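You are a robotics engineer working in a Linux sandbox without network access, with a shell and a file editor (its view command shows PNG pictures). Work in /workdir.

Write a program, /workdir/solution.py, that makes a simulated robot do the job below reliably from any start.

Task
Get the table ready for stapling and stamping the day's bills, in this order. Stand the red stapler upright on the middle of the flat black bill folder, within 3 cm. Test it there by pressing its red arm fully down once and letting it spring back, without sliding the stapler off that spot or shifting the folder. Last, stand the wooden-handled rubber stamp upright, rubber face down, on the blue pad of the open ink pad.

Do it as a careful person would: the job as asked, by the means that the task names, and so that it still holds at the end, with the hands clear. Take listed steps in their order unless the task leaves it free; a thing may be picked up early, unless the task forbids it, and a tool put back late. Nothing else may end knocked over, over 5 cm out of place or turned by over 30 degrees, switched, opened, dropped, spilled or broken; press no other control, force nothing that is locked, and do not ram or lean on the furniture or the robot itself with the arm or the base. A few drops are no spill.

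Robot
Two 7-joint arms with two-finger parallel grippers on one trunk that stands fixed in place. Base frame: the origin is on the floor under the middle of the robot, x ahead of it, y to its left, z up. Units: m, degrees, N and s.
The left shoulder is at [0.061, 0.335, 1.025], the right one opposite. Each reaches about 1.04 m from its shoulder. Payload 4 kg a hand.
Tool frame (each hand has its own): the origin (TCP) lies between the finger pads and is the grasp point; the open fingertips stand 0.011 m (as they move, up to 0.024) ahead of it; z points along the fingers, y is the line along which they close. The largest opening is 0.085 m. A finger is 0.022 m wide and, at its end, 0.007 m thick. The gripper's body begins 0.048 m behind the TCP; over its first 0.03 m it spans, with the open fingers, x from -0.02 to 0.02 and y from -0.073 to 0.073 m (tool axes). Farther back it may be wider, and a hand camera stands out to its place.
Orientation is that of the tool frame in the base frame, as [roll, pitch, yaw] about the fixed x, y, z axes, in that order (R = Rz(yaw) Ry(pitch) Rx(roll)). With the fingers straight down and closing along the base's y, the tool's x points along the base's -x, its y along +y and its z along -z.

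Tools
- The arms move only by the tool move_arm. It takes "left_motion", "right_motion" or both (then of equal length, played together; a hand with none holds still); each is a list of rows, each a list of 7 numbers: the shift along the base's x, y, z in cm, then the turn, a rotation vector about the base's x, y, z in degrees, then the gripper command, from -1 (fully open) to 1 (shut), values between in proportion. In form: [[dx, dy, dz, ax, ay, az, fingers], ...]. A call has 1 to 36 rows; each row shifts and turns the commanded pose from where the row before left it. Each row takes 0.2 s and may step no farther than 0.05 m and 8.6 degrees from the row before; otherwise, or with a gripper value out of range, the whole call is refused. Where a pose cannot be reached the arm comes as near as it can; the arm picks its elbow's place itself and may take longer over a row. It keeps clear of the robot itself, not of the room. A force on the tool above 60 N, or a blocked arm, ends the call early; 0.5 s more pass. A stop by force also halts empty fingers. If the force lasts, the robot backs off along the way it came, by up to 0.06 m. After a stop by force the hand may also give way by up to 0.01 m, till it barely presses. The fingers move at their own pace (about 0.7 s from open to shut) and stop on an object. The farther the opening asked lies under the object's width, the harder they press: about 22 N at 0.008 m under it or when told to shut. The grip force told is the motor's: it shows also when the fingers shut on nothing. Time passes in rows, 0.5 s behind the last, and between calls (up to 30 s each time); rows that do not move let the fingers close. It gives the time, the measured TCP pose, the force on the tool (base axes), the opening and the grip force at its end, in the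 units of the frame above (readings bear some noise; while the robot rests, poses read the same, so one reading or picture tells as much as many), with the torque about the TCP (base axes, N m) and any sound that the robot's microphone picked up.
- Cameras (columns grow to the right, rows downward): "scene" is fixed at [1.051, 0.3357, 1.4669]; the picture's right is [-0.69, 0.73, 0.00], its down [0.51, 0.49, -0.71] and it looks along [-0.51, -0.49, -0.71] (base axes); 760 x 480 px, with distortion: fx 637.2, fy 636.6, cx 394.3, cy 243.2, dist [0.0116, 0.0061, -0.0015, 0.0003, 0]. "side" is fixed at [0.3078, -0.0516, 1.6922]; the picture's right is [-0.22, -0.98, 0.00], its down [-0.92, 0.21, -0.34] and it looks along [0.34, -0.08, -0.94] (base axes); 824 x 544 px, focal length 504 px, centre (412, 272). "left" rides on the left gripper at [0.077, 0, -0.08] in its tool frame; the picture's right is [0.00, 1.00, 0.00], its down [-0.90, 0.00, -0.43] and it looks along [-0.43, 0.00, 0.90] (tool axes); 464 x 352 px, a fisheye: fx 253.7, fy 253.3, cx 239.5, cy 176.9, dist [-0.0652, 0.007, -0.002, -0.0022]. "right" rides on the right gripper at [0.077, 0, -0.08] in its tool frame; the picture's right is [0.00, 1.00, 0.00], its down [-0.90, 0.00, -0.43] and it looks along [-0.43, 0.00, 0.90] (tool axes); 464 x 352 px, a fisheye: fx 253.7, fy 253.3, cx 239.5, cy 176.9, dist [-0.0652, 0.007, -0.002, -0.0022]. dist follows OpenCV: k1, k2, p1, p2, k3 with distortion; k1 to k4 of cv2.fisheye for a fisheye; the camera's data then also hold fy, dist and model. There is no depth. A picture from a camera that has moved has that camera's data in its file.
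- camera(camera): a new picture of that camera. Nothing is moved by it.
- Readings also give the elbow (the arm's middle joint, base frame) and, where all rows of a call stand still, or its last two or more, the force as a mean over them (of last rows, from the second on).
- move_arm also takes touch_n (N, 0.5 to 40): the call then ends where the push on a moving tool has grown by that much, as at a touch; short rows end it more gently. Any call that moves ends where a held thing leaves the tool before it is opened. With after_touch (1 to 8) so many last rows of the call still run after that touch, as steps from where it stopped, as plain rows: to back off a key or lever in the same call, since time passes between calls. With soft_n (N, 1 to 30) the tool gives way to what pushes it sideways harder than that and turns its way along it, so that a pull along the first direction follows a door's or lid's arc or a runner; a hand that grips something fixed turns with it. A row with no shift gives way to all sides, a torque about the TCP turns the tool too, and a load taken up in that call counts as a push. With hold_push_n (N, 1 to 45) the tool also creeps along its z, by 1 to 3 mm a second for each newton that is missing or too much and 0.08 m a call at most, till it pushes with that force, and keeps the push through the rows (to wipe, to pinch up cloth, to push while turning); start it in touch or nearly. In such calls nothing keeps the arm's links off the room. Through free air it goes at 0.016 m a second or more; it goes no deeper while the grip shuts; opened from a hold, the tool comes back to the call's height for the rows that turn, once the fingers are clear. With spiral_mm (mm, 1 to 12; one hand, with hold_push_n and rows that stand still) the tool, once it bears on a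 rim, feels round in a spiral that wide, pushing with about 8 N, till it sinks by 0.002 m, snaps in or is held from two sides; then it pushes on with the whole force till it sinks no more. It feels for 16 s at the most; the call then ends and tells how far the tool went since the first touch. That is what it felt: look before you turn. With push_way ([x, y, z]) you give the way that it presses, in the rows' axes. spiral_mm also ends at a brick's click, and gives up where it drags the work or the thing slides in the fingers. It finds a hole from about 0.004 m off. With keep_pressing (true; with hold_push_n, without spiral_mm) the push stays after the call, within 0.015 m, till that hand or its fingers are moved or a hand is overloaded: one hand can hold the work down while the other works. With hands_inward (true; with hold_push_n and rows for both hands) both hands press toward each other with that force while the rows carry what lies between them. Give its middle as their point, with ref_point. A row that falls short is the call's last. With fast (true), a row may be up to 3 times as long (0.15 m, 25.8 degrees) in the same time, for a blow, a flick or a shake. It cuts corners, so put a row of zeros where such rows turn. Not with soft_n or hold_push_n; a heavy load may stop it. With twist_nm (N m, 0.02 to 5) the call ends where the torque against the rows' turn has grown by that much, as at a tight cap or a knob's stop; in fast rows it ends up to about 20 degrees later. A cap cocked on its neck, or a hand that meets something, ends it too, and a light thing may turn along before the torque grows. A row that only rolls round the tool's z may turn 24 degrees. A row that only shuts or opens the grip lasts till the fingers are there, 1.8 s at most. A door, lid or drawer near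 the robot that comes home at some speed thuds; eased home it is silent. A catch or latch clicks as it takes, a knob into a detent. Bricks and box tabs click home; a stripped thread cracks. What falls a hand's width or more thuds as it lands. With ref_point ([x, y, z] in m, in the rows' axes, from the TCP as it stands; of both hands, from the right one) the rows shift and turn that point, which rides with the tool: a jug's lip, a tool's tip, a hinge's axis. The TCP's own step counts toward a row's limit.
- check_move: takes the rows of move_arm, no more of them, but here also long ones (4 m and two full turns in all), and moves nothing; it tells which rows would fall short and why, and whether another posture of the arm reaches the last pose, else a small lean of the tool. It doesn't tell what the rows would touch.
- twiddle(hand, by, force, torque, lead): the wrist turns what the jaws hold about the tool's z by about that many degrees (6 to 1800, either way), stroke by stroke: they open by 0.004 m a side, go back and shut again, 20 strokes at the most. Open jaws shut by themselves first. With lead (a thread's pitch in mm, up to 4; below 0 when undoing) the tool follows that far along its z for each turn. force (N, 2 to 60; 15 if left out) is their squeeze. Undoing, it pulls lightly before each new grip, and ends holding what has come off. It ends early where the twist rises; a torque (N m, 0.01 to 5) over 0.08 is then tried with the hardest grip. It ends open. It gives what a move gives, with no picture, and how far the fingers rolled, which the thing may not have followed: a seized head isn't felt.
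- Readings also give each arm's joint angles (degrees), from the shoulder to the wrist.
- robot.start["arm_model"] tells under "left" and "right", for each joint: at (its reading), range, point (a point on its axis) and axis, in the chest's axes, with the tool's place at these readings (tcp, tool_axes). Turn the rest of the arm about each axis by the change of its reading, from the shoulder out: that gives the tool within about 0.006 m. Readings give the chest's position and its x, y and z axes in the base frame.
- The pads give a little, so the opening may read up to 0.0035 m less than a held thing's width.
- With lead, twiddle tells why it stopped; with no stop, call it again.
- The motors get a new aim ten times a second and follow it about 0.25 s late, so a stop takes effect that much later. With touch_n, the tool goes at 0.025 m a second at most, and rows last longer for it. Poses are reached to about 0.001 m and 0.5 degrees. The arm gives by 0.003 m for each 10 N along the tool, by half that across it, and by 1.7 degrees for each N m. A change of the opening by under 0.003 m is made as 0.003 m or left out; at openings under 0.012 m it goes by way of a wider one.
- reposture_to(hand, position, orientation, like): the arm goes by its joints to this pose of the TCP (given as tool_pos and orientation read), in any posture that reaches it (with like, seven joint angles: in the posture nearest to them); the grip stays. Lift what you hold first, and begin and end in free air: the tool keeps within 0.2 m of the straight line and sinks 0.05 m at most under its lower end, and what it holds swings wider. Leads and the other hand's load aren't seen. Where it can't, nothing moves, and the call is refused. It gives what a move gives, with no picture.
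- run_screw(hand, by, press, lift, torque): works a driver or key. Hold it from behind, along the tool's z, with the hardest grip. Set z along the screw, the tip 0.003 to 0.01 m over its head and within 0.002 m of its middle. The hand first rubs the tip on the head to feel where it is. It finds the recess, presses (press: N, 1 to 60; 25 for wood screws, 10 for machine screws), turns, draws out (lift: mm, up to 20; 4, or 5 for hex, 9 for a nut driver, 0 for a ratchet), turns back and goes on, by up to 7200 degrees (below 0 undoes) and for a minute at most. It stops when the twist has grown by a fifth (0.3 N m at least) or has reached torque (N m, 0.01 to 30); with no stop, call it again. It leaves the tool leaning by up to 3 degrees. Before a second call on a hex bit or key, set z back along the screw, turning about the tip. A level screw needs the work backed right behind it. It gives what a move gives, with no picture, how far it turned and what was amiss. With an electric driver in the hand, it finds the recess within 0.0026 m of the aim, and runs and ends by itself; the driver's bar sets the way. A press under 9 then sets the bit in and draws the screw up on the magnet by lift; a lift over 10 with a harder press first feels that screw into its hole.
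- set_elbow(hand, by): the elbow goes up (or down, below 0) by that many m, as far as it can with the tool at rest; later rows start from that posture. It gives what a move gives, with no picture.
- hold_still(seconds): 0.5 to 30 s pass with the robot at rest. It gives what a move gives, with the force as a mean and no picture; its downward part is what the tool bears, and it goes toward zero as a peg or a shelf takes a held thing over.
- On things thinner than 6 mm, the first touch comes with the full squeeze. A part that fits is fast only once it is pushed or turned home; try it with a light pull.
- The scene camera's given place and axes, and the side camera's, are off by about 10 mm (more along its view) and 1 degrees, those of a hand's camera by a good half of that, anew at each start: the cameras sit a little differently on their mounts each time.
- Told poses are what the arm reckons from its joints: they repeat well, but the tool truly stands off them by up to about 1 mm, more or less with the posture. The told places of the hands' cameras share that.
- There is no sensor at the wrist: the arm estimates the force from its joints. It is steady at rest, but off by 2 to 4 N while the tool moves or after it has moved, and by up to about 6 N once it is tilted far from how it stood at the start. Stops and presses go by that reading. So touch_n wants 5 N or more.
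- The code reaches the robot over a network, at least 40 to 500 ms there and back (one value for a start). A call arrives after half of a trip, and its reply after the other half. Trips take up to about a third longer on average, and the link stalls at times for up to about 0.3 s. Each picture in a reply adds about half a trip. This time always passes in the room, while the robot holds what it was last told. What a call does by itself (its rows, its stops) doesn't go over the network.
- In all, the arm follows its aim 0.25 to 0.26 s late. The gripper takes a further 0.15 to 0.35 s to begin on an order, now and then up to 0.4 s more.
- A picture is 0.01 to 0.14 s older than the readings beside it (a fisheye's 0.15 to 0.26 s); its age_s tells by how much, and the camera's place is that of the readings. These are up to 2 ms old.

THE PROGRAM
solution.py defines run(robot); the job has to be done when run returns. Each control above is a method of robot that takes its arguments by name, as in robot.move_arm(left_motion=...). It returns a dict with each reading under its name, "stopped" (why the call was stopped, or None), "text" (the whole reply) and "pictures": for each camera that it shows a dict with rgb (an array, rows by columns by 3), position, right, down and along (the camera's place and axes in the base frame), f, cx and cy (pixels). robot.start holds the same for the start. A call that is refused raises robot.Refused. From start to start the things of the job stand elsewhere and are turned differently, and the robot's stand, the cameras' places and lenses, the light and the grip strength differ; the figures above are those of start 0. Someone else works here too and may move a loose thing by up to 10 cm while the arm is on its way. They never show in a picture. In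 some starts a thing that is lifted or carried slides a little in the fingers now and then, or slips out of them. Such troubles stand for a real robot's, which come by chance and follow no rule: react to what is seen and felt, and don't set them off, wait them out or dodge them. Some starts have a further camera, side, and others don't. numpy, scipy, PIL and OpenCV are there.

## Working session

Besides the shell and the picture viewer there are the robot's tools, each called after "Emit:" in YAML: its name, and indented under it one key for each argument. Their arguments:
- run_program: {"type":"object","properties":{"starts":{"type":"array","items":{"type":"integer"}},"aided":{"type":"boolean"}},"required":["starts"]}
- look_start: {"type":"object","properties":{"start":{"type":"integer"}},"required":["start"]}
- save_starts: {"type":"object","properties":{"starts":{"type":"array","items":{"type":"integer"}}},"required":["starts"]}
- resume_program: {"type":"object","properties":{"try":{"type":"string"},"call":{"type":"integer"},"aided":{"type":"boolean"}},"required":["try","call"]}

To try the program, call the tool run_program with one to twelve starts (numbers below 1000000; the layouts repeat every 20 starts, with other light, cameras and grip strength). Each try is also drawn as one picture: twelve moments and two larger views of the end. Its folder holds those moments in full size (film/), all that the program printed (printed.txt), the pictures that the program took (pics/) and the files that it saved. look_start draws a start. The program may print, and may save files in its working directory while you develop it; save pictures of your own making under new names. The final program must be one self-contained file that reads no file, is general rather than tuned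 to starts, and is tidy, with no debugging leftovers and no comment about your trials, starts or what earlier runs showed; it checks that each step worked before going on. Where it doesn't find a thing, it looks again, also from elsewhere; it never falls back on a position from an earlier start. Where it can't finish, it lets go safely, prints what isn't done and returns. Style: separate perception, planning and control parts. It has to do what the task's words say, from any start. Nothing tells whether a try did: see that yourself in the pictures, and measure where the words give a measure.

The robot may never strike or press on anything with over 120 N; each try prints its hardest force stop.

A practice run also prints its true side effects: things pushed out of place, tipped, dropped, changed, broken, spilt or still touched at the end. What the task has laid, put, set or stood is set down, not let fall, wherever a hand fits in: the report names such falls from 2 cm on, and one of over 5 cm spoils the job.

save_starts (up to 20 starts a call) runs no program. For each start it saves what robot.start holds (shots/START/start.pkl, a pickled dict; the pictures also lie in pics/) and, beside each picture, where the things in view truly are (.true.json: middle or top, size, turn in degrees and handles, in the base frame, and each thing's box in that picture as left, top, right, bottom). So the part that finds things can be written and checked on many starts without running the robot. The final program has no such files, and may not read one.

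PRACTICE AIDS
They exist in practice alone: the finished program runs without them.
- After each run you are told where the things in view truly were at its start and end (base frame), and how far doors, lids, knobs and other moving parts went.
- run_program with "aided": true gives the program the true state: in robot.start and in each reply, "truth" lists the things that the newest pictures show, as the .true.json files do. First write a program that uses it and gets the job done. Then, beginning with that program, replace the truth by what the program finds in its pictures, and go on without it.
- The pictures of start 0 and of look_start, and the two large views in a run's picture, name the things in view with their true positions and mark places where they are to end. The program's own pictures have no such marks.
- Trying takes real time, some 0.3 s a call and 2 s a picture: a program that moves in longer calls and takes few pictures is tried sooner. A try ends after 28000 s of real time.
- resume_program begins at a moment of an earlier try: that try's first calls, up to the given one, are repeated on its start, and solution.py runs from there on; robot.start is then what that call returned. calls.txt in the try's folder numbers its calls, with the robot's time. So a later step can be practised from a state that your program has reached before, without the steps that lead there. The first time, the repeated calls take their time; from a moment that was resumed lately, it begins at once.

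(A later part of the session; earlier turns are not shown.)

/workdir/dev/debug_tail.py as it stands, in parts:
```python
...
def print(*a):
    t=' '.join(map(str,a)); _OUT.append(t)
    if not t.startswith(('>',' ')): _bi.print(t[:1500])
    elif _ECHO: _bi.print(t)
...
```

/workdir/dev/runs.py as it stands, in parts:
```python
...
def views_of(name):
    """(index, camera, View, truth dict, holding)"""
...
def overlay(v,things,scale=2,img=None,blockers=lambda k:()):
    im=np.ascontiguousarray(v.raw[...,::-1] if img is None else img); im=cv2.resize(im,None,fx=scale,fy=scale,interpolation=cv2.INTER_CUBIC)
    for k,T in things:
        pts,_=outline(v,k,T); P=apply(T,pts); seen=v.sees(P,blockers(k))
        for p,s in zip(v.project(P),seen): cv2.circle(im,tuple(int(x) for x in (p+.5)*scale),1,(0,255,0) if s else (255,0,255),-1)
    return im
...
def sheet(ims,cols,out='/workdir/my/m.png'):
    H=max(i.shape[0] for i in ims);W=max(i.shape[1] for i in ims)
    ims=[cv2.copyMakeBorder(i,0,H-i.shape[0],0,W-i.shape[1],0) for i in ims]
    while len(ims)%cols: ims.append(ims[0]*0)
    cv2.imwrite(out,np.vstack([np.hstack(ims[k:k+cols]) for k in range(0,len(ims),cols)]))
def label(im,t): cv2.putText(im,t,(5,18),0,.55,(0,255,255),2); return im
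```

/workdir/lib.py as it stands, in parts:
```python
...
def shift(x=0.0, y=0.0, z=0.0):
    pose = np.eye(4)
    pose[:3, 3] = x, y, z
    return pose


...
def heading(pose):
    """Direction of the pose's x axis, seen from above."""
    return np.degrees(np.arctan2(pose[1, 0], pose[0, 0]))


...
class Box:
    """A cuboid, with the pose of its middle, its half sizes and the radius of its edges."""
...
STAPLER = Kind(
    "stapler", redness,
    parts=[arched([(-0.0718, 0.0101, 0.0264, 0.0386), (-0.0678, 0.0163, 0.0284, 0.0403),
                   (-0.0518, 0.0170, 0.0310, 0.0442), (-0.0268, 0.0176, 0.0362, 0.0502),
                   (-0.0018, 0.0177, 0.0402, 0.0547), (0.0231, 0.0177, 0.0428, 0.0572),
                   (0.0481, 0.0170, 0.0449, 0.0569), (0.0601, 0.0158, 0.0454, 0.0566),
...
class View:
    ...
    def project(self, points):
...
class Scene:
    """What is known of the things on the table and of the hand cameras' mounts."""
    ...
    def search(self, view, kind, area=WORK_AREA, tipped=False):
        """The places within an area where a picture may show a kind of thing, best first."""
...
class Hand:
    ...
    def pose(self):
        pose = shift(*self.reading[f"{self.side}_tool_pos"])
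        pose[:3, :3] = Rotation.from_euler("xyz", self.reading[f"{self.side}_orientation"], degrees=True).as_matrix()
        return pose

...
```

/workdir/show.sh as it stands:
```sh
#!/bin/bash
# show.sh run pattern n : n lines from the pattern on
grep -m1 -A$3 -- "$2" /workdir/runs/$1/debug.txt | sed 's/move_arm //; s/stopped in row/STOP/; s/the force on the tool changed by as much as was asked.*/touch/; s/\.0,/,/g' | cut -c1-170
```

```bash
cd /workdir && ./show.sh 012_start21 "SABOTAGE" 100 | cut -c1-190
```

```text
SABOTAGE stapler -72
  #27 t56.2 left n14  pos[0.5696, 0.01, 0.8213] rpy[-108, -3, -98.0] F[2, -3.8, -3.4] w0.0347 g29  
  #28 t58.0 left n1  pos[0.5696, 0.0101, 0.821] rpy[-108, -3, -98.0] F[2, -3.7, -2.7] w0.0605 g0  
  #29 t62.5 left n18  pos[0.5699, 0.0106, 0.8765] rpy[-180, -10, -88.0] F[-0.4, -0.9, -0.5] w0.0605 g0  
  #30 t64.1 left n1  pos[0.5699, 0.0105, 0.8765] rpy[-180, -10, -88.0] F[-0.4, -0.8, -0.5] w0.0000 g21  
Setback: sabotage.
> recover []
  #31 t65.3 left n3  pos[0.5699, 0.0105, 0.8765] rpy[-180, -10, -88.0] F[-0.4, -0.8, -0.5] w0.0000 g20  
  #32 t67.1 left n1  pos[0.5699, 0.0106, 0.8765] rpy[-180, -10, -88.0] F[-0.4, -0.8, -0.5] w0.0849 g0  
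> place_stapler []
> stand ['stapler', 'bill folder']
> confirm ['stapler', 'bill folder']
  #33 camera left
    update 0.9s mount[1.8, -0.9, 0.1, -0, 0.1, -0.1]
      stapler@(0.568,0.015,0.770) h-60 tilt92 fit0.43 sh1.00 m0.65 ERR(0,-1,0)/165 ttilt91
      stamp@(0.704,-0.022,0.750) h88 tilt0 fit0.66 sh1.00 m0.00 ERR(-0,-0,0)/0 ttilt0
> study ['bill folder']
  #34 t70.2 left n7  pos[0.5812, -0.0896, 0.9859] rpy[180, -10, -80.0] F[-0.5, 0.5, -1.8] w0.0849 g0  
  #35 camera left
    update 1.0s mount[1.3, -0.9, -0.7, -0, 0.2, -0.1]
      stapler@(0.569,0.015,0.770) h-61 tilt92 fit0.46 sh1.00 m0.65 ERR(1,-1,0)/164 ttilt91
      bill folder@(0.589,-0.130,0.750) h49 tilt0 fit0.87 sh0.98 m0.00 ERR(-0,0,0)/-0 ttilt0
      stamp@(0.704,-0.023,0.750) h92 tilt0 fit0.62 sh0.83 m0.00 ERR(0,-1,0)/4 ttilt0
> pick_up ['stapler', 'bill folder']
> hover_over ['stapler', 'bill folder']
> roll_stapler_up []
> study ['stapler']
  #36 t73.2 left n6  pos[0.5694, 0.0155, 1.0096] rpy[-180, -0, -80.0] F[0, -0.9, 0.2] w0.0849 g0  
  #37 camera left
    update 1.0s mount[1, -0.8, -0.8, -0, 0.3, -0.1]
      stapler@(0.569,0.016,0.770) h-61 tilt92 fit0.53 sh1.00 m0.65 ERR(1,0,0)/164 ttilt91
      bill folder@(0.588,-0.130,0.750) h49 tilt0 fit0.90 sh0.58 m0.00 ERR(-1,-0,0)/-0 ttilt0
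      stamp@(0.704,-0.021,0.750) h90 tilt0 fit0.75 sh1.00 m0.00 ERR(0,1,0)/2 ttilt0
  #38 t78.4 left n17  pos[0.5693, 0.0165, 0.9498] rpy[-180, -0, -180.0] F[0, -0.5, 0.5] w0.0849 g0  
  #39 camera left
    update 1.2s mount[1.3, -1.2, -1.4, -0.2, 0.2, -0.1]
      stapler@(0.567,0.018,0.770) h-60 tilt92 fit0.48 sh1.00 m0.65 ERR(-1,2,0)/165 ttilt91
      bill folder@(0.588,-0.129,0.750) h49 tilt0 fit0.88 sh0.82 m0.00 ERR(-1,1,0)/-0 ttilt0
      stamp@(0.704,-0.022,0.750) h91 tilt0 fit0.75 sh1.00 m0.00 ERR(0,0,0)/3 ttilt0
> hover ['', 'stapler']
  #40 t81.8 left n7  pos[0.5719, 0.0206, 0.9077] rpy[180, -0, -150.0] F[-0.9, -0.8, -0.5] w0.0849 g0  
  #41 camera left
    update 1.1s mount[1.9, -0.9, -1.6, -0.2, 0.1, -0.2]
      stapler@(0.568,0.017,0.770) h-60 tilt92 fit0.46 sh1.00 m0.65 ERR(-0,2,0)/165 ttilt91
      bill folder@(0.588,-0.129,0.750) h49 tilt0 fit0.93 sh0.84 m0.00 ERR(-1,1,0)/-0 ttilt0
  #42 t84.9 left n1  pos[0.572, 0.0207, 0.908] rpy[180, -0, -150.0] F[-0.9, -0.8, -0.5] w0.0000 g24  
  #43 t90.8 left n27 {'touch_n': 6.0} pos[0.5712, 0.0213, 0.8116] rpy[180, 0, -150.0] F[-0.6, -0.2, 1.6] w0.0000 g24 STOP 26 (left hand): touch
  #44 t92.3 left n6 {'touch_n': 6.0} pos[0.5716, 0.021, 0.8116] rpy[-180, 0, -150.0] F[-0.7, -0.3, 1.2] w0.0000 g25 STOP 4 (left hand): touch
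  #45 t98.1 left n26  pos[0.5193, -0.0092, 0.7987] rpy[-180, 0, -150.0] F[0.8, 0.4, -1.0] w0.0000 g24  
  #46 t100.5 left n9  pos[0.5183, -0.0096, 0.8945] rpy[-180, 0, -150.0] F[-1.7, -0.6, -1.0] w0.0000 g24  
  #47 t102.1 left n1  pos[0.5183, -0.0097, 0.8946] rpy[-180, 0, -150.0] F[-1.6, -0.7, -1.0] w0.0851 g0  
> study ['stapler']
  #48 t104.0 left n6  pos[0.5681, 0.0176, 1.0094] rpy[-180, -0, -140.0] F[-1.1, -0.6, -0.8] w0.0851 g0  
  #49 camera left
    update 0.9s mount[2.2, -1.3, -1.3, -0.2, 0, -0.2]
      GONE stapler
      bill folder@(0.584,-0.132,0.750) h51 tilt0 fit0.92 sh0.91 m0.00 ERR(-1,0,0)/-0 ttilt0
  #50 t109.2 left n17  pos[0.5682, 0.0176, 1.0098] rpy[180, 0, -40.0] F[-1.4, 0.3, -1.3] w0.0851 g0  
  #51 camera left
    update 1.3s mount[2.7, -0.9, 0.1, -0.1, -0, -0.3]
      stapler@(0.564,0.029,0.770) h-57 tilt92 fit0.72 sh1.00 m0.65 ERR(-1,4,0)/166 ttilt91
      bill folder@(0.585,-0.132,0.750) h51 tilt0 fit0.95 sh0.68 m0.00 ERR(-0,-0,0)/-0 ttilt0
      stamp@(0.704,-0.022,0.750) h90 tilt0 fit0.72 sh1.00 m0.00 ERR(-0,-0,0)/2 ttilt0
Setback: the stapler still lies on its side.
> recover []
  #52 t111.8 left n3  pos[0.5683, 0.0176, 1.0096] rpy[180, 0, -40.0] F[-1.4, 0.3, -1.3] w0.0851 g0  
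> place_stapler []
> stand ['stapler', 'bill folder']
> confirm ['stapler', 'bill folder']
  #53 camera left
    update 1.1s mount[2, -1.1, 0.2, -0.1, 0.1, -0.3]
      stapler@(0.565,0.029,0.770) h-57 tilt92 fit0.72 sh1.00 m0.65 ERR(-1,4,0)/166 ttilt91
      bill folder@(0.585,-0.132,0.750) h51 tilt0 fit0.95 sh0.68 m0.00 ERR(-0,-0,0)/-0 ttilt0
      stamp@(0.704,-0.022,0.750) h90 tilt0 fit0.77 sh1.00 m0.00 ERR(0,-0,0)/2 ttilt0
> pick_up ['stapler', 'bill folder']
> hover_over ['stapler', 'bill folder']
> roll_stapler_up []
> study ['stapler']
  #54 t114.4 left n3  pos[0.5639, 0.0289, 1.0097] rpy[-180, -0, -40.0] F[-1.2, -0.6, -1.3] w0.0851 g0  
  #55 camera left
    update 1.3s mount[1.9, -1.1, 0, -0.1, 0.1, -0.3]
      stapler@(0.564,0.029,0.770) h-57 tilt92 fit0.72 sh1.00 m0.65 ERR(-2,4,0)/166 ttilt91
      bill folder@(0.584,-0.132,0.750) h51 tilt0 fit0.95 sh0.66 m0.00 ERR(-1,-0,0)/-0 ttilt0
      stamp@(0.703,-0.022,0.750) h88 tilt0 fit0.67 sh0.95 m0.00 ERR(-1,-0,0)/0 ttilt0
> hover ['', 'stapler']
  #56 t119.1 left n13  pos[0.569, 0.0321, 0.9078] rpy[-180, 0, 33.0] F[-1.2, -0.6, 0.1] w0.0851 g0  
  #57 camera left
    update 1.1s mount[1.2, -1.3, 0.2, -0.1, 0.3, -0.1]
      stapler@(0.565,0.028,0.770) h-58 tilt92 fit0.82 sh1.00 m0.65 ERR(-1,3,0)/165 ttilt91
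      bill folder@(0.584,-0.132,0.750) h51 tilt0 fit0.86 sh0.85 m0.00 ERR(-1,-0,0)/-0 ttilt0
      stamp@(0.704,-0.022,0.750) h84 tilt0 fit0.72 sh1.00 m0.00 ERR(-0,-0,0)/-4 ttilt0
  #58 t122.0 left n1  pos[0.5691, 0.0322, 0.908] rpy[-180, 0, 33.0] F[-1.2, -0.6, 0.0] w0.0000 g24  
  #59 t128.0 left n27 {'touch_n': 6.0} pos[0.5689, 0.032, 0.8115] rpy[-180, 0, 33.0] F[-0.6, -1.3, 0.8] w0.0000 g20 STOP 27 (left hand): touch
  #60 t129.7 left n6 {'touch_n': 6.0} pos[0.5688, 0.032, 0.8115] rpy[180, 0, 32.0] F[-0.7, -0.6, 0.6] w0.0000 g20 STOP 5 (left hand): touch
  #61 t135.5 left n26  pos[0.5172, -0.0005, 0.7995] rpy[180, 0, 32.0] F[-0.2, 0.4, -1.1] w0.0000 g24  
  #62 t137.9 left n9  pos[0.5175, -0.0002, 0.8943] rpy[180, 0, 32.0] F[-0.3, 1.3, -1.9] w0.0000 g24  
  #63 t139.5 left n1  pos[0.5173, -0.0006, 0.894] rpy[180, 0, 32.0] F[0, 1.2, -1.4] w0.0851 g0  
> study ['stapler']
  #64 t141.4 left n6  pos[0.5645, 0.0288, 1.0098] rpy[180, 0, 40.0] F[-2.5, -0.5, -1.5] w0.0851 g0  
  #65 camera left
    update 1.2s mount[1.2, -1.2, 0.4, -0.1, 0.3, -0.2]
```

```bash
cd /workdir && ./show.sh 012_start33 "SABOTAGE" 50 | cut -c1-190; ./show.sh 012_start37 "SABOTAGE" 45 | cut -c1-190
```

```text
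SABOTAGE stapler -72
  #67 t133.9 left n14  pos[0.5009, 0.0344, 0.8228] rpy[128, 0, 108.0] F[0, 1.7, -4.0] w0.0348 g40  
  #68 t135.3 left n1  pos[0.5007, 0.034, 0.8226] rpy[128, 0, 108.0] F[-0.5, 2, -2.6] w0.0600 g0  
  #69 t136.2 left n15  pos[0.5007, 0.034, 0.8226] rpy[128, 0, 108.0] F[-1, 2, -1.9] w0.0600 g1  
Setback: the left hand did not finish a move: it fell short.
> recover []
  #70 t137.4 left n3  pos[0.5007, 0.034, 0.8226] rpy[128, 0, 108.0] F[-0.9, 2, -2.0] w0.0600 g0  
  #71 t140.7 left n16 {'touch_n': 6.0} pos[0.4998, 0.0339, 0.7945] rpy[128, 0, 108.0] F[-2, 1.7, 1.7] w0.0604 g1 STOP 13 (left hand): touch
  #72 t142.1 left n11 {'touch_n': 6.0} pos[0.4999, 0.0338, 0.7945] rpy[128, 0, 108.0] F[-2.6, 1.7, 1.6] w0.0604 g0 STOP 4 (left hand): touch
  #73 t143.4 left n1  pos[0.5014, 0.0342, 0.7952] rpy[128, 0, 108.0] F[-1.3, 1.4, 1.8] w0.0644 g0  
  #74 t144.4 left n9  pos[0.4915, 0.031, 0.802] rpy[128, 0, 108.0] F[0.4, 2.6, -1.4] w0.0644 g0  
Setback: the left hand did not finish a move: it fell short.
> place_stapler []
> stand ['stapler', 'bill folder']
> confirm ['stapler', 'bill folder']
  #75 camera left
    update 1.1s mount[0.6, -7.1, -2.2, 0.4, 0.3, 0.2]
      stapler@(0.507,0.041,0.750) h112 tilt0 fit0.87 sh1.00 m0.89 ERR(2,0,0)/-0 ttilt0
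> study ['bill folder']
  #76 t146.6 left n10  pos[0.4918, 0.0311, 0.8021] rpy[128, 0, 108.0] F[0.4, 2.6, -1.4] w0.0644 g0  
Setback: the left hand did not finish a move: it fell short.
> recover []
  #77 t147.8 left n3  pos[0.4918, 0.0312, 0.8021] rpy[128, 0, 108.0] F[0.4, 2.6, -1.4] w0.0644 g0  
  #78 t148.6 left n9  pos[0.4918, 0.0311, 0.8021] rpy[128, 0, 108.0] F[0.5, 2.6, -1.4] w0.0644 g0  
Setback: the left hand did not finish a move: it fell short.
> place_stapler []
> stand ['stapler', 'bill folder']
> confirm ['stapler', 'bill folder']
  #79 camera left
    update 0.7s mount[0.6, -7.3, -2.2, 0.4, 0.3, 0.2]
      stapler@(0.506,0.041,0.750) h112 tilt0 fit0.86 sh1.00 m0.89 ERR(1,-0,0)/-0 ttilt0
> study ['bill folder']
  #80 t150.4 left n10  pos[0.4918, 0.0312, 0.8021] rpy[128, 0, 108.0] F[0.4, 2.6, -1.3] w0.0644 g0  
Setback: the left hand did not finish a move: it fell short.
> recover []
  #81 t151.6 left n3  pos[0.4918, 0.0312, 0.8021] rpy[128, 0, 108.0] F[0.4, 2.6, -1.4] w0.0644 g0  
  #82 t152.4 left n9  pos[0.4918, 0.0312, 0.8021] rpy[128, 0, 108.0] F[0.4, 2.7, -1.4] w0.0644 g0  
Setback: the left hand did not finish a move: it fell short.
> place_stapler []
> stand ['stapler', 'bill folder']
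> confirm ['stapler', 'bill folder']
  #83 camera left
    update 0.6s mount[1.2, -7.3, -1.8, 0.4, 0.2, 0.2]
      stapler@(0.507,0.041,0.750) h112 tilt0 fit0.86 sh1.00 m0.89 ERR(2,-0,0)/-0 ttilt0
> study ['bill folder']
  #84 t154.1 left n10  pos[0.4918, 0.0312, 0.8021] rpy[128, 0, 108.0] F[0.5, 2.7, -1.4] w0.0644 g0  
Setback: the left hand did not finish a move: it fell short.
> recover []
  #85 t155.3 left n3  pos[0.4918, 0.0312, 0.8021] rpy[128, 0, 108.0] F[0.5, 2.6, -1.4] w0.0644 g0  
  #86 t156.1 left n9  pos[0.4918, 0.0312, 0.8021] rpy[128, 0, 108.0] F[0.5, 2.6, -1.4] w0.0644 g0  
Setback: the left hand did not finish a move: it fell short.
SABOTAGE stapler -72
  #45 t106.7 left n14  pos[0.4016, -0.0503, 0.8201] rpy[-108, 0, -87.0] F[1.6, 1.9, -1.8] w0.0347 g40  
  #46 t108.2 left n1  pos[0.4017, -0.0506, 0.8208] rpy[-108, 0, -87.0] F[1.5, 1.7, 1.4] w0.0598 g0  
  #47 t112.9 left n19  pos[0.4023, -0.0504, 0.8753] rpy[180, 0, -87.0] F[1.6, -1, 1.4] w0.0598 g0  
  #48 t114.6 left n1  pos[0.4022, -0.0503, 0.875] rpy[180, 0, -87.0] F[1.6, -1, 1.2] w0.0000 g29  
Setback: sabotage.
> recover []
  #49 t116.1 left n3  pos[0.4022, -0.0503, 0.875] rpy[180, 0, -87.0] F[1.6, -1, 1.3] w0.0000 g29  
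  #50 t118.0 left n1  pos[0.4022, -0.0503, 0.875] rpy[180, 0, -87.0] F[1.6, -1, 1.3] w0.0853 g0  
> place_stapler []
> stand ['stapler', 'bill folder']
> confirm ['stapler', 'bill folder']
  #51 camera left
    update 1.3s mount[-3.6, -1.9, -0.7, 0.2, -0.1, -0.2]
      stapler@(0.432,-0.042,0.750) h93 tilt0 fit0.46 sh1.00 m0.00 ERR(15,2,-7)/-3 ttilt34
      bill folder@(0.325,-0.052,0.750) h4 tilt0 fit0.71 sh0.89 m0.00 ERR(1,-0,0)/0 ttilt0
> pick_up ['stapler', 'bill folder']
> hover_over ['stapler', 'bill folder']
> plan_transfer ['stapler', 'bill folder']
> work_with ['left']
> study ['bill folder']
  #52 t122.5 left n6  pos[0.324, -0.0526, 0.9897] rpy[-180, 0, -80.0] F[-1.3, 0.3, 0.7] w0.0853 g0  
  #53 camera left
    update 1.3s mount[-3.4, -2.1, -1, 0.2, -0.1, -0.2]
      stapler@(0.431,-0.042,0.750) h93 tilt0 fit0.51 sh1.00 m0.00 ERR(14,2,-7)/-3 ttilt34
      bill folder@(0.325,-0.052,0.750) h4 tilt0 fit0.75 sh1.00 m0.00 ERR(1,-0,0)/-0 ttilt0
> study ['stapler']
  #54 t126.6 left n6  pos[0.4318, -0.0427, 0.9903] rpy[180, -0, -80.0] F[1, 0.5, 1.6] w0.0853 g0  
  #55 camera left
    update 1.0s mount[-3.6, -2.1, -1.1, 0.2, -0.1, -0.1]
      stapler@(0.433,-0.043,0.750) h92 tilt0 fit0.81 sh1.00 m0.00 ERR(16,1,-7)/-4 ttilt34
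      bill folder@(0.325,-0.052,0.750) h4 tilt0 fit0.72 sh0.95 m0.00 ERR(1,-0,0)/-0 ttilt0
  #56 t132.6 left n17  pos[0.4324, -0.0426, 0.9294] rpy[-180, -0, 180.0] F[0.1, -0.3, 1.6] w0.0853 g0  
  #57 camera left
    update 1.4s mount[-3.6, -2, -1.2, 0.1, -0, -0.2]
      stapler@(0.408,-0.045,0.762) h96 tilt36 fit0.87 sh1.00 m0.00 ERR(0,0,2)/0 ttilt34
      bill folder@(0.323,-0.052,0.750) h4 tilt0 fit0.93 sh0.44 m0.00 ERR(-1,0,0)/0 ttilt0
> roll_stapler_up []
> study ['stapler']
  #58 t136.7 left n5  pos[0.4076, -0.0444, 1.0029] rpy[-180, -0, 180.0] F[-1, -0.7, 0.4] w0.0853 g0  
  #59 camera left
    update 1.0s mount[-4, -1.8, -1.3, 0.2, 0, -0.2]
      stapler@(0.408,-0.045,0.762) h96 tilt36 fit0.91 sh1.00 m0.00 ERR(0,-0,2)/-0 ttilt34
      bill folder@(0.325,-0.052,0.750) h4 tilt0 fit0.88 sh0.80 m0.00 ERR(1,-0,0)/-0 ttilt0
> work_with ['right']
  #60 t143.8 left n21  pos[0.4109, 0.4848, 1.1193] rpy[-180, 0, -180.0] F[-0.7, -1, 1.8] w0.0853 g0  
```

View /workdir/runs/012_start21/film.png

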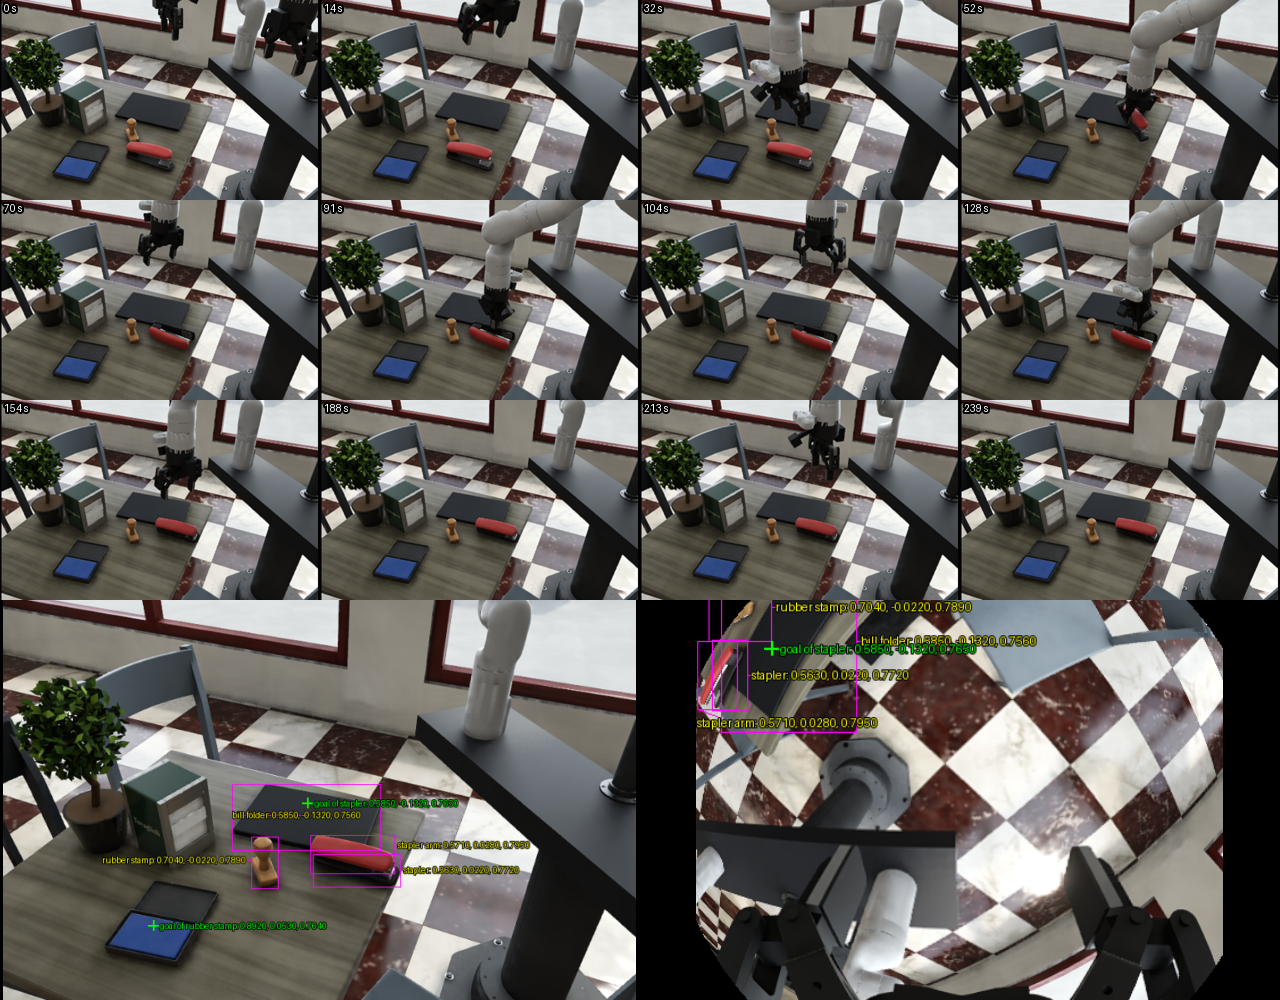

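```bash
cd /workdir && export OMP_NUM_THREADS=1 OPENBLAS_NUM_THREADS=1 && for s in 4 38 25; do echo == $s; ./show.sh 012_start$s "SABOTAGE stapler" 75 | grep -v "bill folder@\|stamp@\|ink pad@\|update\|camera" | cut -c1-150 | head -42; done
cat > my/v3.py <<'EOF'
import sys; sys.path.insert(0,'dev')
from runs import *
ims=[]
for run,idx in (('012_start21',(33,37,39,41,57,65)),):
    for i,c,v,th,hold in views_of(run):
        if i in idx:
            S=Scene(); cpos=np.array(th['stapler']['centre'])
            fs=S.search(v,STAPLER,Box(shift(*cpos[:2],.75),np.array([.13,.13,0])),True)
            print(i,th['stapler']['yaw'],th['stapler']['tilt'],[(round(heading(f.pose)),round(f.pose[2,1],1),round(f.match,2),round(f.fit,2)) for f in fs])
            x,y=np.clip(v.project(cpos).astype(int),110,[354,242])
            ims.append(label(overlay(v,[(STAPLER,fs[0].pose)],2)[2*y-220:2*y+220,2*x-220:2*x+220].copy(),f'#{i} {fs[0].fit:.2f}'))
sheet(ims,3)
EOF
python my/v3.py
```

```text
== 4
SABOTAGE stapler -65
  #27 t60.3 left n13  pos[0.5019, 0.0075, 0.8203] rpy[115, -0, 91.0] F[1, -1.6, 1.6] w0.0349 g28  
  #28 t61.7 left n1  pos[0.5018, 0.007, 0.8212] rpy[115, -0, 91.0] F[0.4, -1.8, 3.8] w0.0605 g0  
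  #29 t68.8 left n17  pos[0.5022, 0.0066, 0.8748] rpy[180, -0, 91.0] F[-0.1, -2, 0.5] w0.0605 g0  
  #30 t70.5 left n1  pos[0.5028, 0.0068, 0.8751] rpy[180, -0, 91.0] F[0, -1.8, 0.4] w0.0000 g23  
Setback: sabotage.
> recover []
  #31 t71.9 left n3  pos[0.5028, 0.0069, 0.8752] rpy[180, -0, 91.0] F[0.2, -2, 0.3] w0.0000 g23  
  #32 t73.7 left n1  pos[0.5028, 0.0068, 0.8752] rpy[180, -0, 91.0] F[0.2, -2, 0.3] w0.0851 g0  
> place_stapler []
> stand ['stapler', 'bill folder']
> confirm ['stapler', 'bill folder']
      stapler@(0.616,0.020,0.770) h-79 tilt92 fit0.41 sh0.91 m0.70 ERR(58,1,0)/-177 ttilt91
> pick_up ['stapler', 'bill folder']
> hover_over ['stapler', 'bill folder']
> roll_stapler_up []
> study ['stapler']
  #34 t77.4 left n8  pos[0.616, 0.0209, 1.0094] rpy[-180, 0, 100.0] F[-0.2, -1.3, 0.0] w0.0851 g0  
      stapler@(0.527,0.014,0.770) h98 tilt92 fit0.93 sh1.00 m0.81 ERR(1,-0,0)/0 ttilt91
  #36 t83.0 left n17  pos[0.5275, 0.0135, 0.9497] rpy[180, -0, -160.0] F[1.4, -1.5, 0.1] w0.0851 g0  
      stapler@(0.526,0.013,0.770) h98 tilt92 fit0.46 sh1.00 m0.81 ERR(0,-1,0)/0 ttilt91
> hover ['', 'stapler']
  #38 t86.2 left n4  pos[0.5316, 0.0132, 0.9072] rpy[-180, 0, -172.0] F[1, -2.2, 0.8] w0.0851 g0  
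      stapler@(0.526,0.013,0.770) h98 tilt92 fit0.46 sh1.00 m0.81 ERR(0,-1,0)/0 ttilt91
  #40 t90.0 left n1  pos[0.5317, 0.0131, 0.9075] rpy[-180, 0, -172.0] F[1, -2.2, 0.7] w0.0000 g22  
  #41 t96.2 left n27 {'touch_n': 6.0} pos[0.5324, 0.0134, 0.8117] rpy[180, 0, -172.0] F[0.5, 0.9, 0.2] w0.0000 g23 STOP 27 (left hand): touch
  #42 t97.9 left n6 {'touch_n': 6.0} pos[0.5323, 0.0134, 0.8117] rpy[180, 0, -172.0] F[0.7, 0.9, -0.3] w0.0000 g18 STOP 5 (left hand): touch
  #43 t103.9 left n26  pos[0.4716, 0.0047, 0.7992] rpy[180, 0, -172.0] F[-0.5, -1.2, 0.2] w0.0000 g23  
  #44 t106.5 left n9  pos[0.4714, 0.0046, 0.8947] rpy[180, 0, -172.0] F[0, -0.9, -1.7] w0.0000 g22  
  #45 t108.5 left n1  pos[0.4714, 0.0046, 0.8944] rpy[180, 0, -172.0] F[-0.1, -0.9, -1.7] w0.0848 g0  
> study ['stapler']
  #46 t110.5 left n6  pos[0.5264, 0.0129, 1.01] rpy[180, -0, 180.0] F[1.1, -1.7, -1.2] w0.0848 g0  
      stapler@(0.508,0.011,0.750) h98 tilt0 fit0.97 sh1.00 m0.90 ERR(-0,-1,0)/-0 ttilt0
> plan_transfer ['stapler', 'bill folder']
> work_with ['left']
> study ['bill folder']
  #48 t114.7 left n8  pos[0.3498, -0.051, 0.9903] rpy[-180, 0, -180.0] F[-0.4, -0.9, 0.1] w0.0848 g0  
> study ['stapler']
  #50 t118.0 left n7  pos[0.508, 0.0109, 0.989] rpy[180, -0, 180.0] F[-0.4, -0.5, 0.0] w0.0848 g0  
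      stapler@(0.508,0.011,0.750) h98 tilt0 fit0.98 sh1.00 m0.90 ERR(0,-1,0)/-0 ttilt0
  #52 t123.3 left n17  pos[0.5076, 0.0115, 0.9303] rpy[-180, 0, 80.0] F[1.5, -2.1, 2.3] w0.0848 g0  
      stapler@(0.508,0.011,0.750) h98 tilt0 fit0.95 sh1.00 m0.90 ERR(0,-1,0)/0 ttilt0
== 38
SABOTAGE stapler -72
  #27 t53.9 left n14  pos[0.5924, 0.0299, 0.8216] rpy[108, -0, 90.0] F[0, 1.5, -1.9] w0.0347 g35  
  #28 t55.3 left n1  pos[0.592, 0.0294, 0.8224] rpy[108, -0, 90.0] F[-0.4, 0.1, 0.4] w0.0598 g0  
  #29 t59.6 left n18  pos[0.5939, 0.0316, 0.8749] rpy[179, -0, 90.0] F[0.9, -0.4, -1.1] w0.0598 g0  
  #30 t61.4 left n1  pos[0.5936, 0.0313, 0.8751] rpy[180, -0, 90.0] F[1.2, 0.2, -0.2] w0.0000 g27  
Setback: sabotage.
> recover []
  #31 t62.7 left n3  pos[0.5936, 0.0313, 0.8749] rpy[180, -0, 90.0] F[1.6, -0.3, -0.1] w0.0000 g27  
  #32 t64.5 left n1  pos[0.5936, 0.0313, 0.875] rpy[180, -0, 90.0] F[1.6, -0.2, -0.1] w0.0851 g0  
> place_stapler []
> stand ['stapler', 'bill folder']
> confirm ['stapler', 'bill folder']
      stapler@(0.623,0.040,0.770) h-96 tilt92 fit0.52 sh0.92 m0.63 ERR(6,3,0)/167 ttilt91
> study ['bill folder']
  #34 t68.1 left n9  pos[0.4115, -0.0501, 0.99] rpy[-180, 0, 100.0] F[-0.1, 0, -1.3] w0.0851 g0  
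      stapler@(0.618,0.040,0.770) h-98 tilt92 fit0.48 sh1.00 m0.63 ERR(1,2,0)/165 ttilt91
> pick_up ['stapler', 'bill folder']
> hover_over ['stapler', 'bill folder']
> roll_stapler_up []
> study ['stapler']
  #36 t71.7 left n9  pos[0.618, 0.0404, 1.0094] rpy[180, -0, 100.0] F[2.5, -0.7, -1.3] w0.0851 g0  
      stapler@(0.619,0.041,0.770) h-96 tilt92 fit0.70 sh1.00 m0.63 ERR(2,3,0)/167 ttilt91
  #38 t77.1 left n17  pos[0.6196, 0.04, 0.9491] rpy[-180, 0, 0.0] F[0.8, 0, 0.4] w0.0851 g0  
      stapler@(0.618,0.039,0.770) h-98 tilt92 fit0.62 sh1.00 m0.63 ERR(1,1,0)/165 ttilt91
> hover ['', 'stapler']
  #40 t80.0 left n4  pos[0.6237, 0.0379, 0.9081] rpy[180, 0, -8.0] F[0.3, -0.5, -0.9] w0.0851 g0  
      stapler@(0.618,0.041,0.770) h-97 tilt92 fit0.71 sh1.00 m0.63 ERR(1,3,0)/166 ttilt91
  #42 t83.4 left n1  pos[0.6237, 0.0379, 0.9083] rpy[180, 0, -8.0] F[-0.4, -0.4, -0.4] w0.0000 g27  
  #43 t89.6 left n27 {'touch_n': 6.0} pos[0.6241, 0.0404, 0.81] rpy[-180, -0, -7.0] F[1.4, 1.2, 0.6] w0.0000 g25 STOP 27 (left hand): touch
  #44 t91.6 left n5 {'touch_n': 6.0} pos[0.624, 0.0405, 0.8099] rpy[-180, -0, -7.0] F[-0.1, 0.6, 1.1] w0.0000 g25 STOP 5 (left hand): touch
  #45 t97.4 left n26  pos[0.5669, 0.0488, 0.8019] rpy[180, -1, -7.0] F[4.7, 0.1, 4.5] w0.0000 g25  
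  #46 t99.9 left n9  pos[0.5609, 0.0492, 0.8924] rpy[180, -0, -7.0] F[1, -0.6, -2.4] w0.0000 g27  
  #47 t101.5 left n1  pos[0.5608, 0.0493, 0.8921] rpy[180, -0, -7.0] F[1.1, -0.7, -2.3] w0.0847 g0  
> study ['stapler']
  #48 t103.4 left n6  pos[0.6185, 0.0411, 1.0105] rpy[-180, 0, 0.0] F[-1.2, -0.6, -0.5] w0.0847 g0  
      stapler@(0.543,0.043,0.770) h97 tilt92 fit0.72 sh1.00 m0.74 ERR(2,-0,0)/0 ttilt91
Setback: the stapler still lies on its side.
> recover []
  #50 t106.1 left n3  pos[0.6183, 0.041, 1.0105] rpy[-180, 0, 0.0] F[-1.2, -0.7, -0.6] w0.0847 g0  
> place_stapler []
> stand ['stapler', 'bill folder']
> confirm ['stapler', 'bill folder']
== 25
SABOTAGE stapler -58
  #45 t97.4 left n12  pos[0.4566, -0.0104, 0.8205] rpy[122, -0, 63.0] F[-2.8, 1.5, -1.9] w0.0349 g44  
  #46 t99.0 left n1  pos[0.4568, -0.0106, 0.8209] rpy[122, 0, 63.0] F[-2.6, 2, -0.4] w0.0601 g0  
  #47 t103.1 left n16  pos[0.4564, -0.0104, 0.8747] rpy[180, -0, 63.0] F[-1.3, -1.3, 0.4] w0.0601 g0  
  #48 t104.9 left n1  pos[0.4563, -0.0104, 0.8746] rpy[180, -0, 63.0] F[-1.3, -1.3, 0.4] w0.0000 g36  
Setback: sabotage.
> recover []
  #49 t106.3 left n3  pos[0.4563, -0.0104, 0.8746] rpy[180, -0, 63.0] F[-1.3, -1.3, 0.4] w0.0000 g35  
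  #50 t108.1 left n1  pos[0.4563, -0.0104, 0.8746] rpy[180, -0, 63.0] F[-1.3, -1.3, 0.4] w0.0853 g0  
> place_stapler []
> stand ['stapler', 'bill folder']
> confirm ['stapler', 'bill folder']
      stapler@(0.482,-0.014,0.750) h70 tilt0 fit0.56 sh1.00 m0.00 ERR(5,1,-8)/-2 ttilt11
> pick_up ['stapler', 'bill folder']
> hover_over ['stapler', 'bill folder']
> plan_transfer ['stapler', 'bill folder']
> work_with ['left']
> study ['bill folder']
  #52 t112.6 left n7  pos[0.376, -0.048, 0.9903] rpy[-180, -0, 60.0] F[0.8, 0, 0.6] w0.0853 g0  
      stapler@(0.483,-0.018,0.750) h72 tilt0 fit0.85 sh1.00 m0.00 ERR(6,-3,-8)/0 ttilt11
> study ['stapler']
  #54 t116.2 left n6  pos[0.4838, -0.018, 0.9895] rpy[-180, 0, 60.0] F[-0.2, 2.3, 0.4] w0.0853 g0  
      stapler@(0.483,-0.014,0.750) h71 tilt0 fit0.65 sh1.00 m0.00 ERR(6,1,-8)/-1 ttilt11
  #56 t122.7 left n17  pos[0.4818, -0.0149, 0.9297] rpy[180, 0, -40.0] F[-0.5, 0.3, 0.6] w0.0853 g0  
      stapler@(0.474,-0.015,0.757) h72 tilt11 fit0.94 sh1.00 m0.00 ERR(0,0,-1)/0 ttilt11
> plan_transfer ['stapler', 'bill folder']
> work_with ['left']
> hover ['', 'stapler']
  #58 t128.3 left n12  pos[0.5057, -0.0009, 0.8888] rpy[169, -14, -106.0] F[-0.8, -0.2, -0.7] w0.0853 g0  
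      stapler@(0.474,-0.015,0.757) h72 tilt11 fit0.80 sh1.00 m0.00 ERR(-0,0,-1)/0 ttilt11
  #60 t131.5 left n1  pos[0.5055, -0.001, 0.8887] rpy[169, -14, -106.0] F[-0.8, -0.2, -0.7] w0.0645 g0  
  #61 t133.0 left n3  pos[0.5044, -0.0018, 0.8885] rpy[169, -14, -106.0] F[-1.1, 0.4, -1.8] w0.0645 g0  
  #62 t138.0 left n21 {'touch_n': 6.0} pos[0.4805, -0.0169, 0.798] rpy[169, -14, -106.0] F[-0.8, 0.4, -1.5] w0.0645 g0  
  #64 t140.1 left n1  pos[0.4802, -0.0174, 0.7984] rpy[169, -14, -106.0] F[-0.5, 0.3, -1.1] w0.0349 g44  
  #65 t141.9 left n5  pos[0.4799, -0.0175, 0.8258] rpy[169, -14, -106.0] F[-0.2, -0.1, -4.6] w0.0349 g44  
> bring_to ['stapler', 'bill folder']
> check_load []
    in hand 0.0s stapler@(0.472,-0.015,0.788) h73 tilt13 fit0.96 sh0.40 m0.00 ERR(-0,-1,2)/1 ttilt11 moved[-0.4, -0.5, 2.3] turned[-0.3, 1, 0.5]
  #67 t145.3 left n9  pos[0.3756, -0.0513, 0.8234] rpy[-179, -9, -101.0] F[0.3, 0.7, -2.7] w0.0349 g44  
> check_load []
    in hand 0.0s stapler@(0.375,-0.048,0.784) h79 tilt1 fit0.96 sh0.40 m0.00 ERR(-1,-1,2)/0 ttilt1 moved[-0.9, -0.2, -0.1] turned[-0.3, 0.9, 0.0]
> set_down ['']
33 -45.0 91 [(-59, np.float64(-1.0), 0.64, np.float64(0.41)), (127, np.float64(-1.0), 0.67, np.float64(0.33)), (-38, np.float64(1.0), 0.64, np.float64(0.28)), (131, np.float64(1.0), 0.62, np.float64(0.29))]
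37 -45.0 91 [(-61, np.float64(-1.0), 0.7, np.float64(0.52)), (133, np.float64(1.0), 0.67, np.float64(0.49)), (122, np.float64(-1.0), 0.71, np.float64(0.44)), (-43, np.float64(1.0), 0.69, np.float64(0.46))]
39 -45.0 91 [(-60, np.float64(-1.0), 0.64, np.float64(0.47)), (124, np.float64(-1.0), 0.68, np.float64(0.34)), (-42, np.float64(1.0), 0.66, np.float64(0.34)), (140, np.float64(1.0), 0.64, np.float64(0.34))]
41 -45.0 91 [(-60, np.float64(-1.0), 0.61, np.float64(0.43)), (127, np.float64(-1.0), 0.62, np.float64(0.3)), (-39, np.float64(1.0), 0.62, np.float64(0.26)), (142, np.float64(1.0), 0.59, np.float64(0.28)), (133, np.float64(0.0), 0.4, np.float64(0.35)), (-58, np.float64(0.0), 0.39, np.float64(0.34))]
57 -43.0 91 [(136, np.float64(1.0), 0.79, np.float64(0.84)), (-58, np.float64(-1.0), 0.8, np.float64(0.81)), (117, np.float64(-1.0), 0.73, np.float64(0.44)), (-41, np.float64(1.0), 0.72, np.float64(0.39))]
65 -47.0 24 [(130, np.float64(0.0), 0.92, np.float64(0.82)), (130, np.float64(0.0), 0.92, np.float64(0.82)), (-46, np.float64(0.0), 0.89, np.float64(0.77)), (-46, np.float64(0.0), 0.89, np.float64(0.77))]
```

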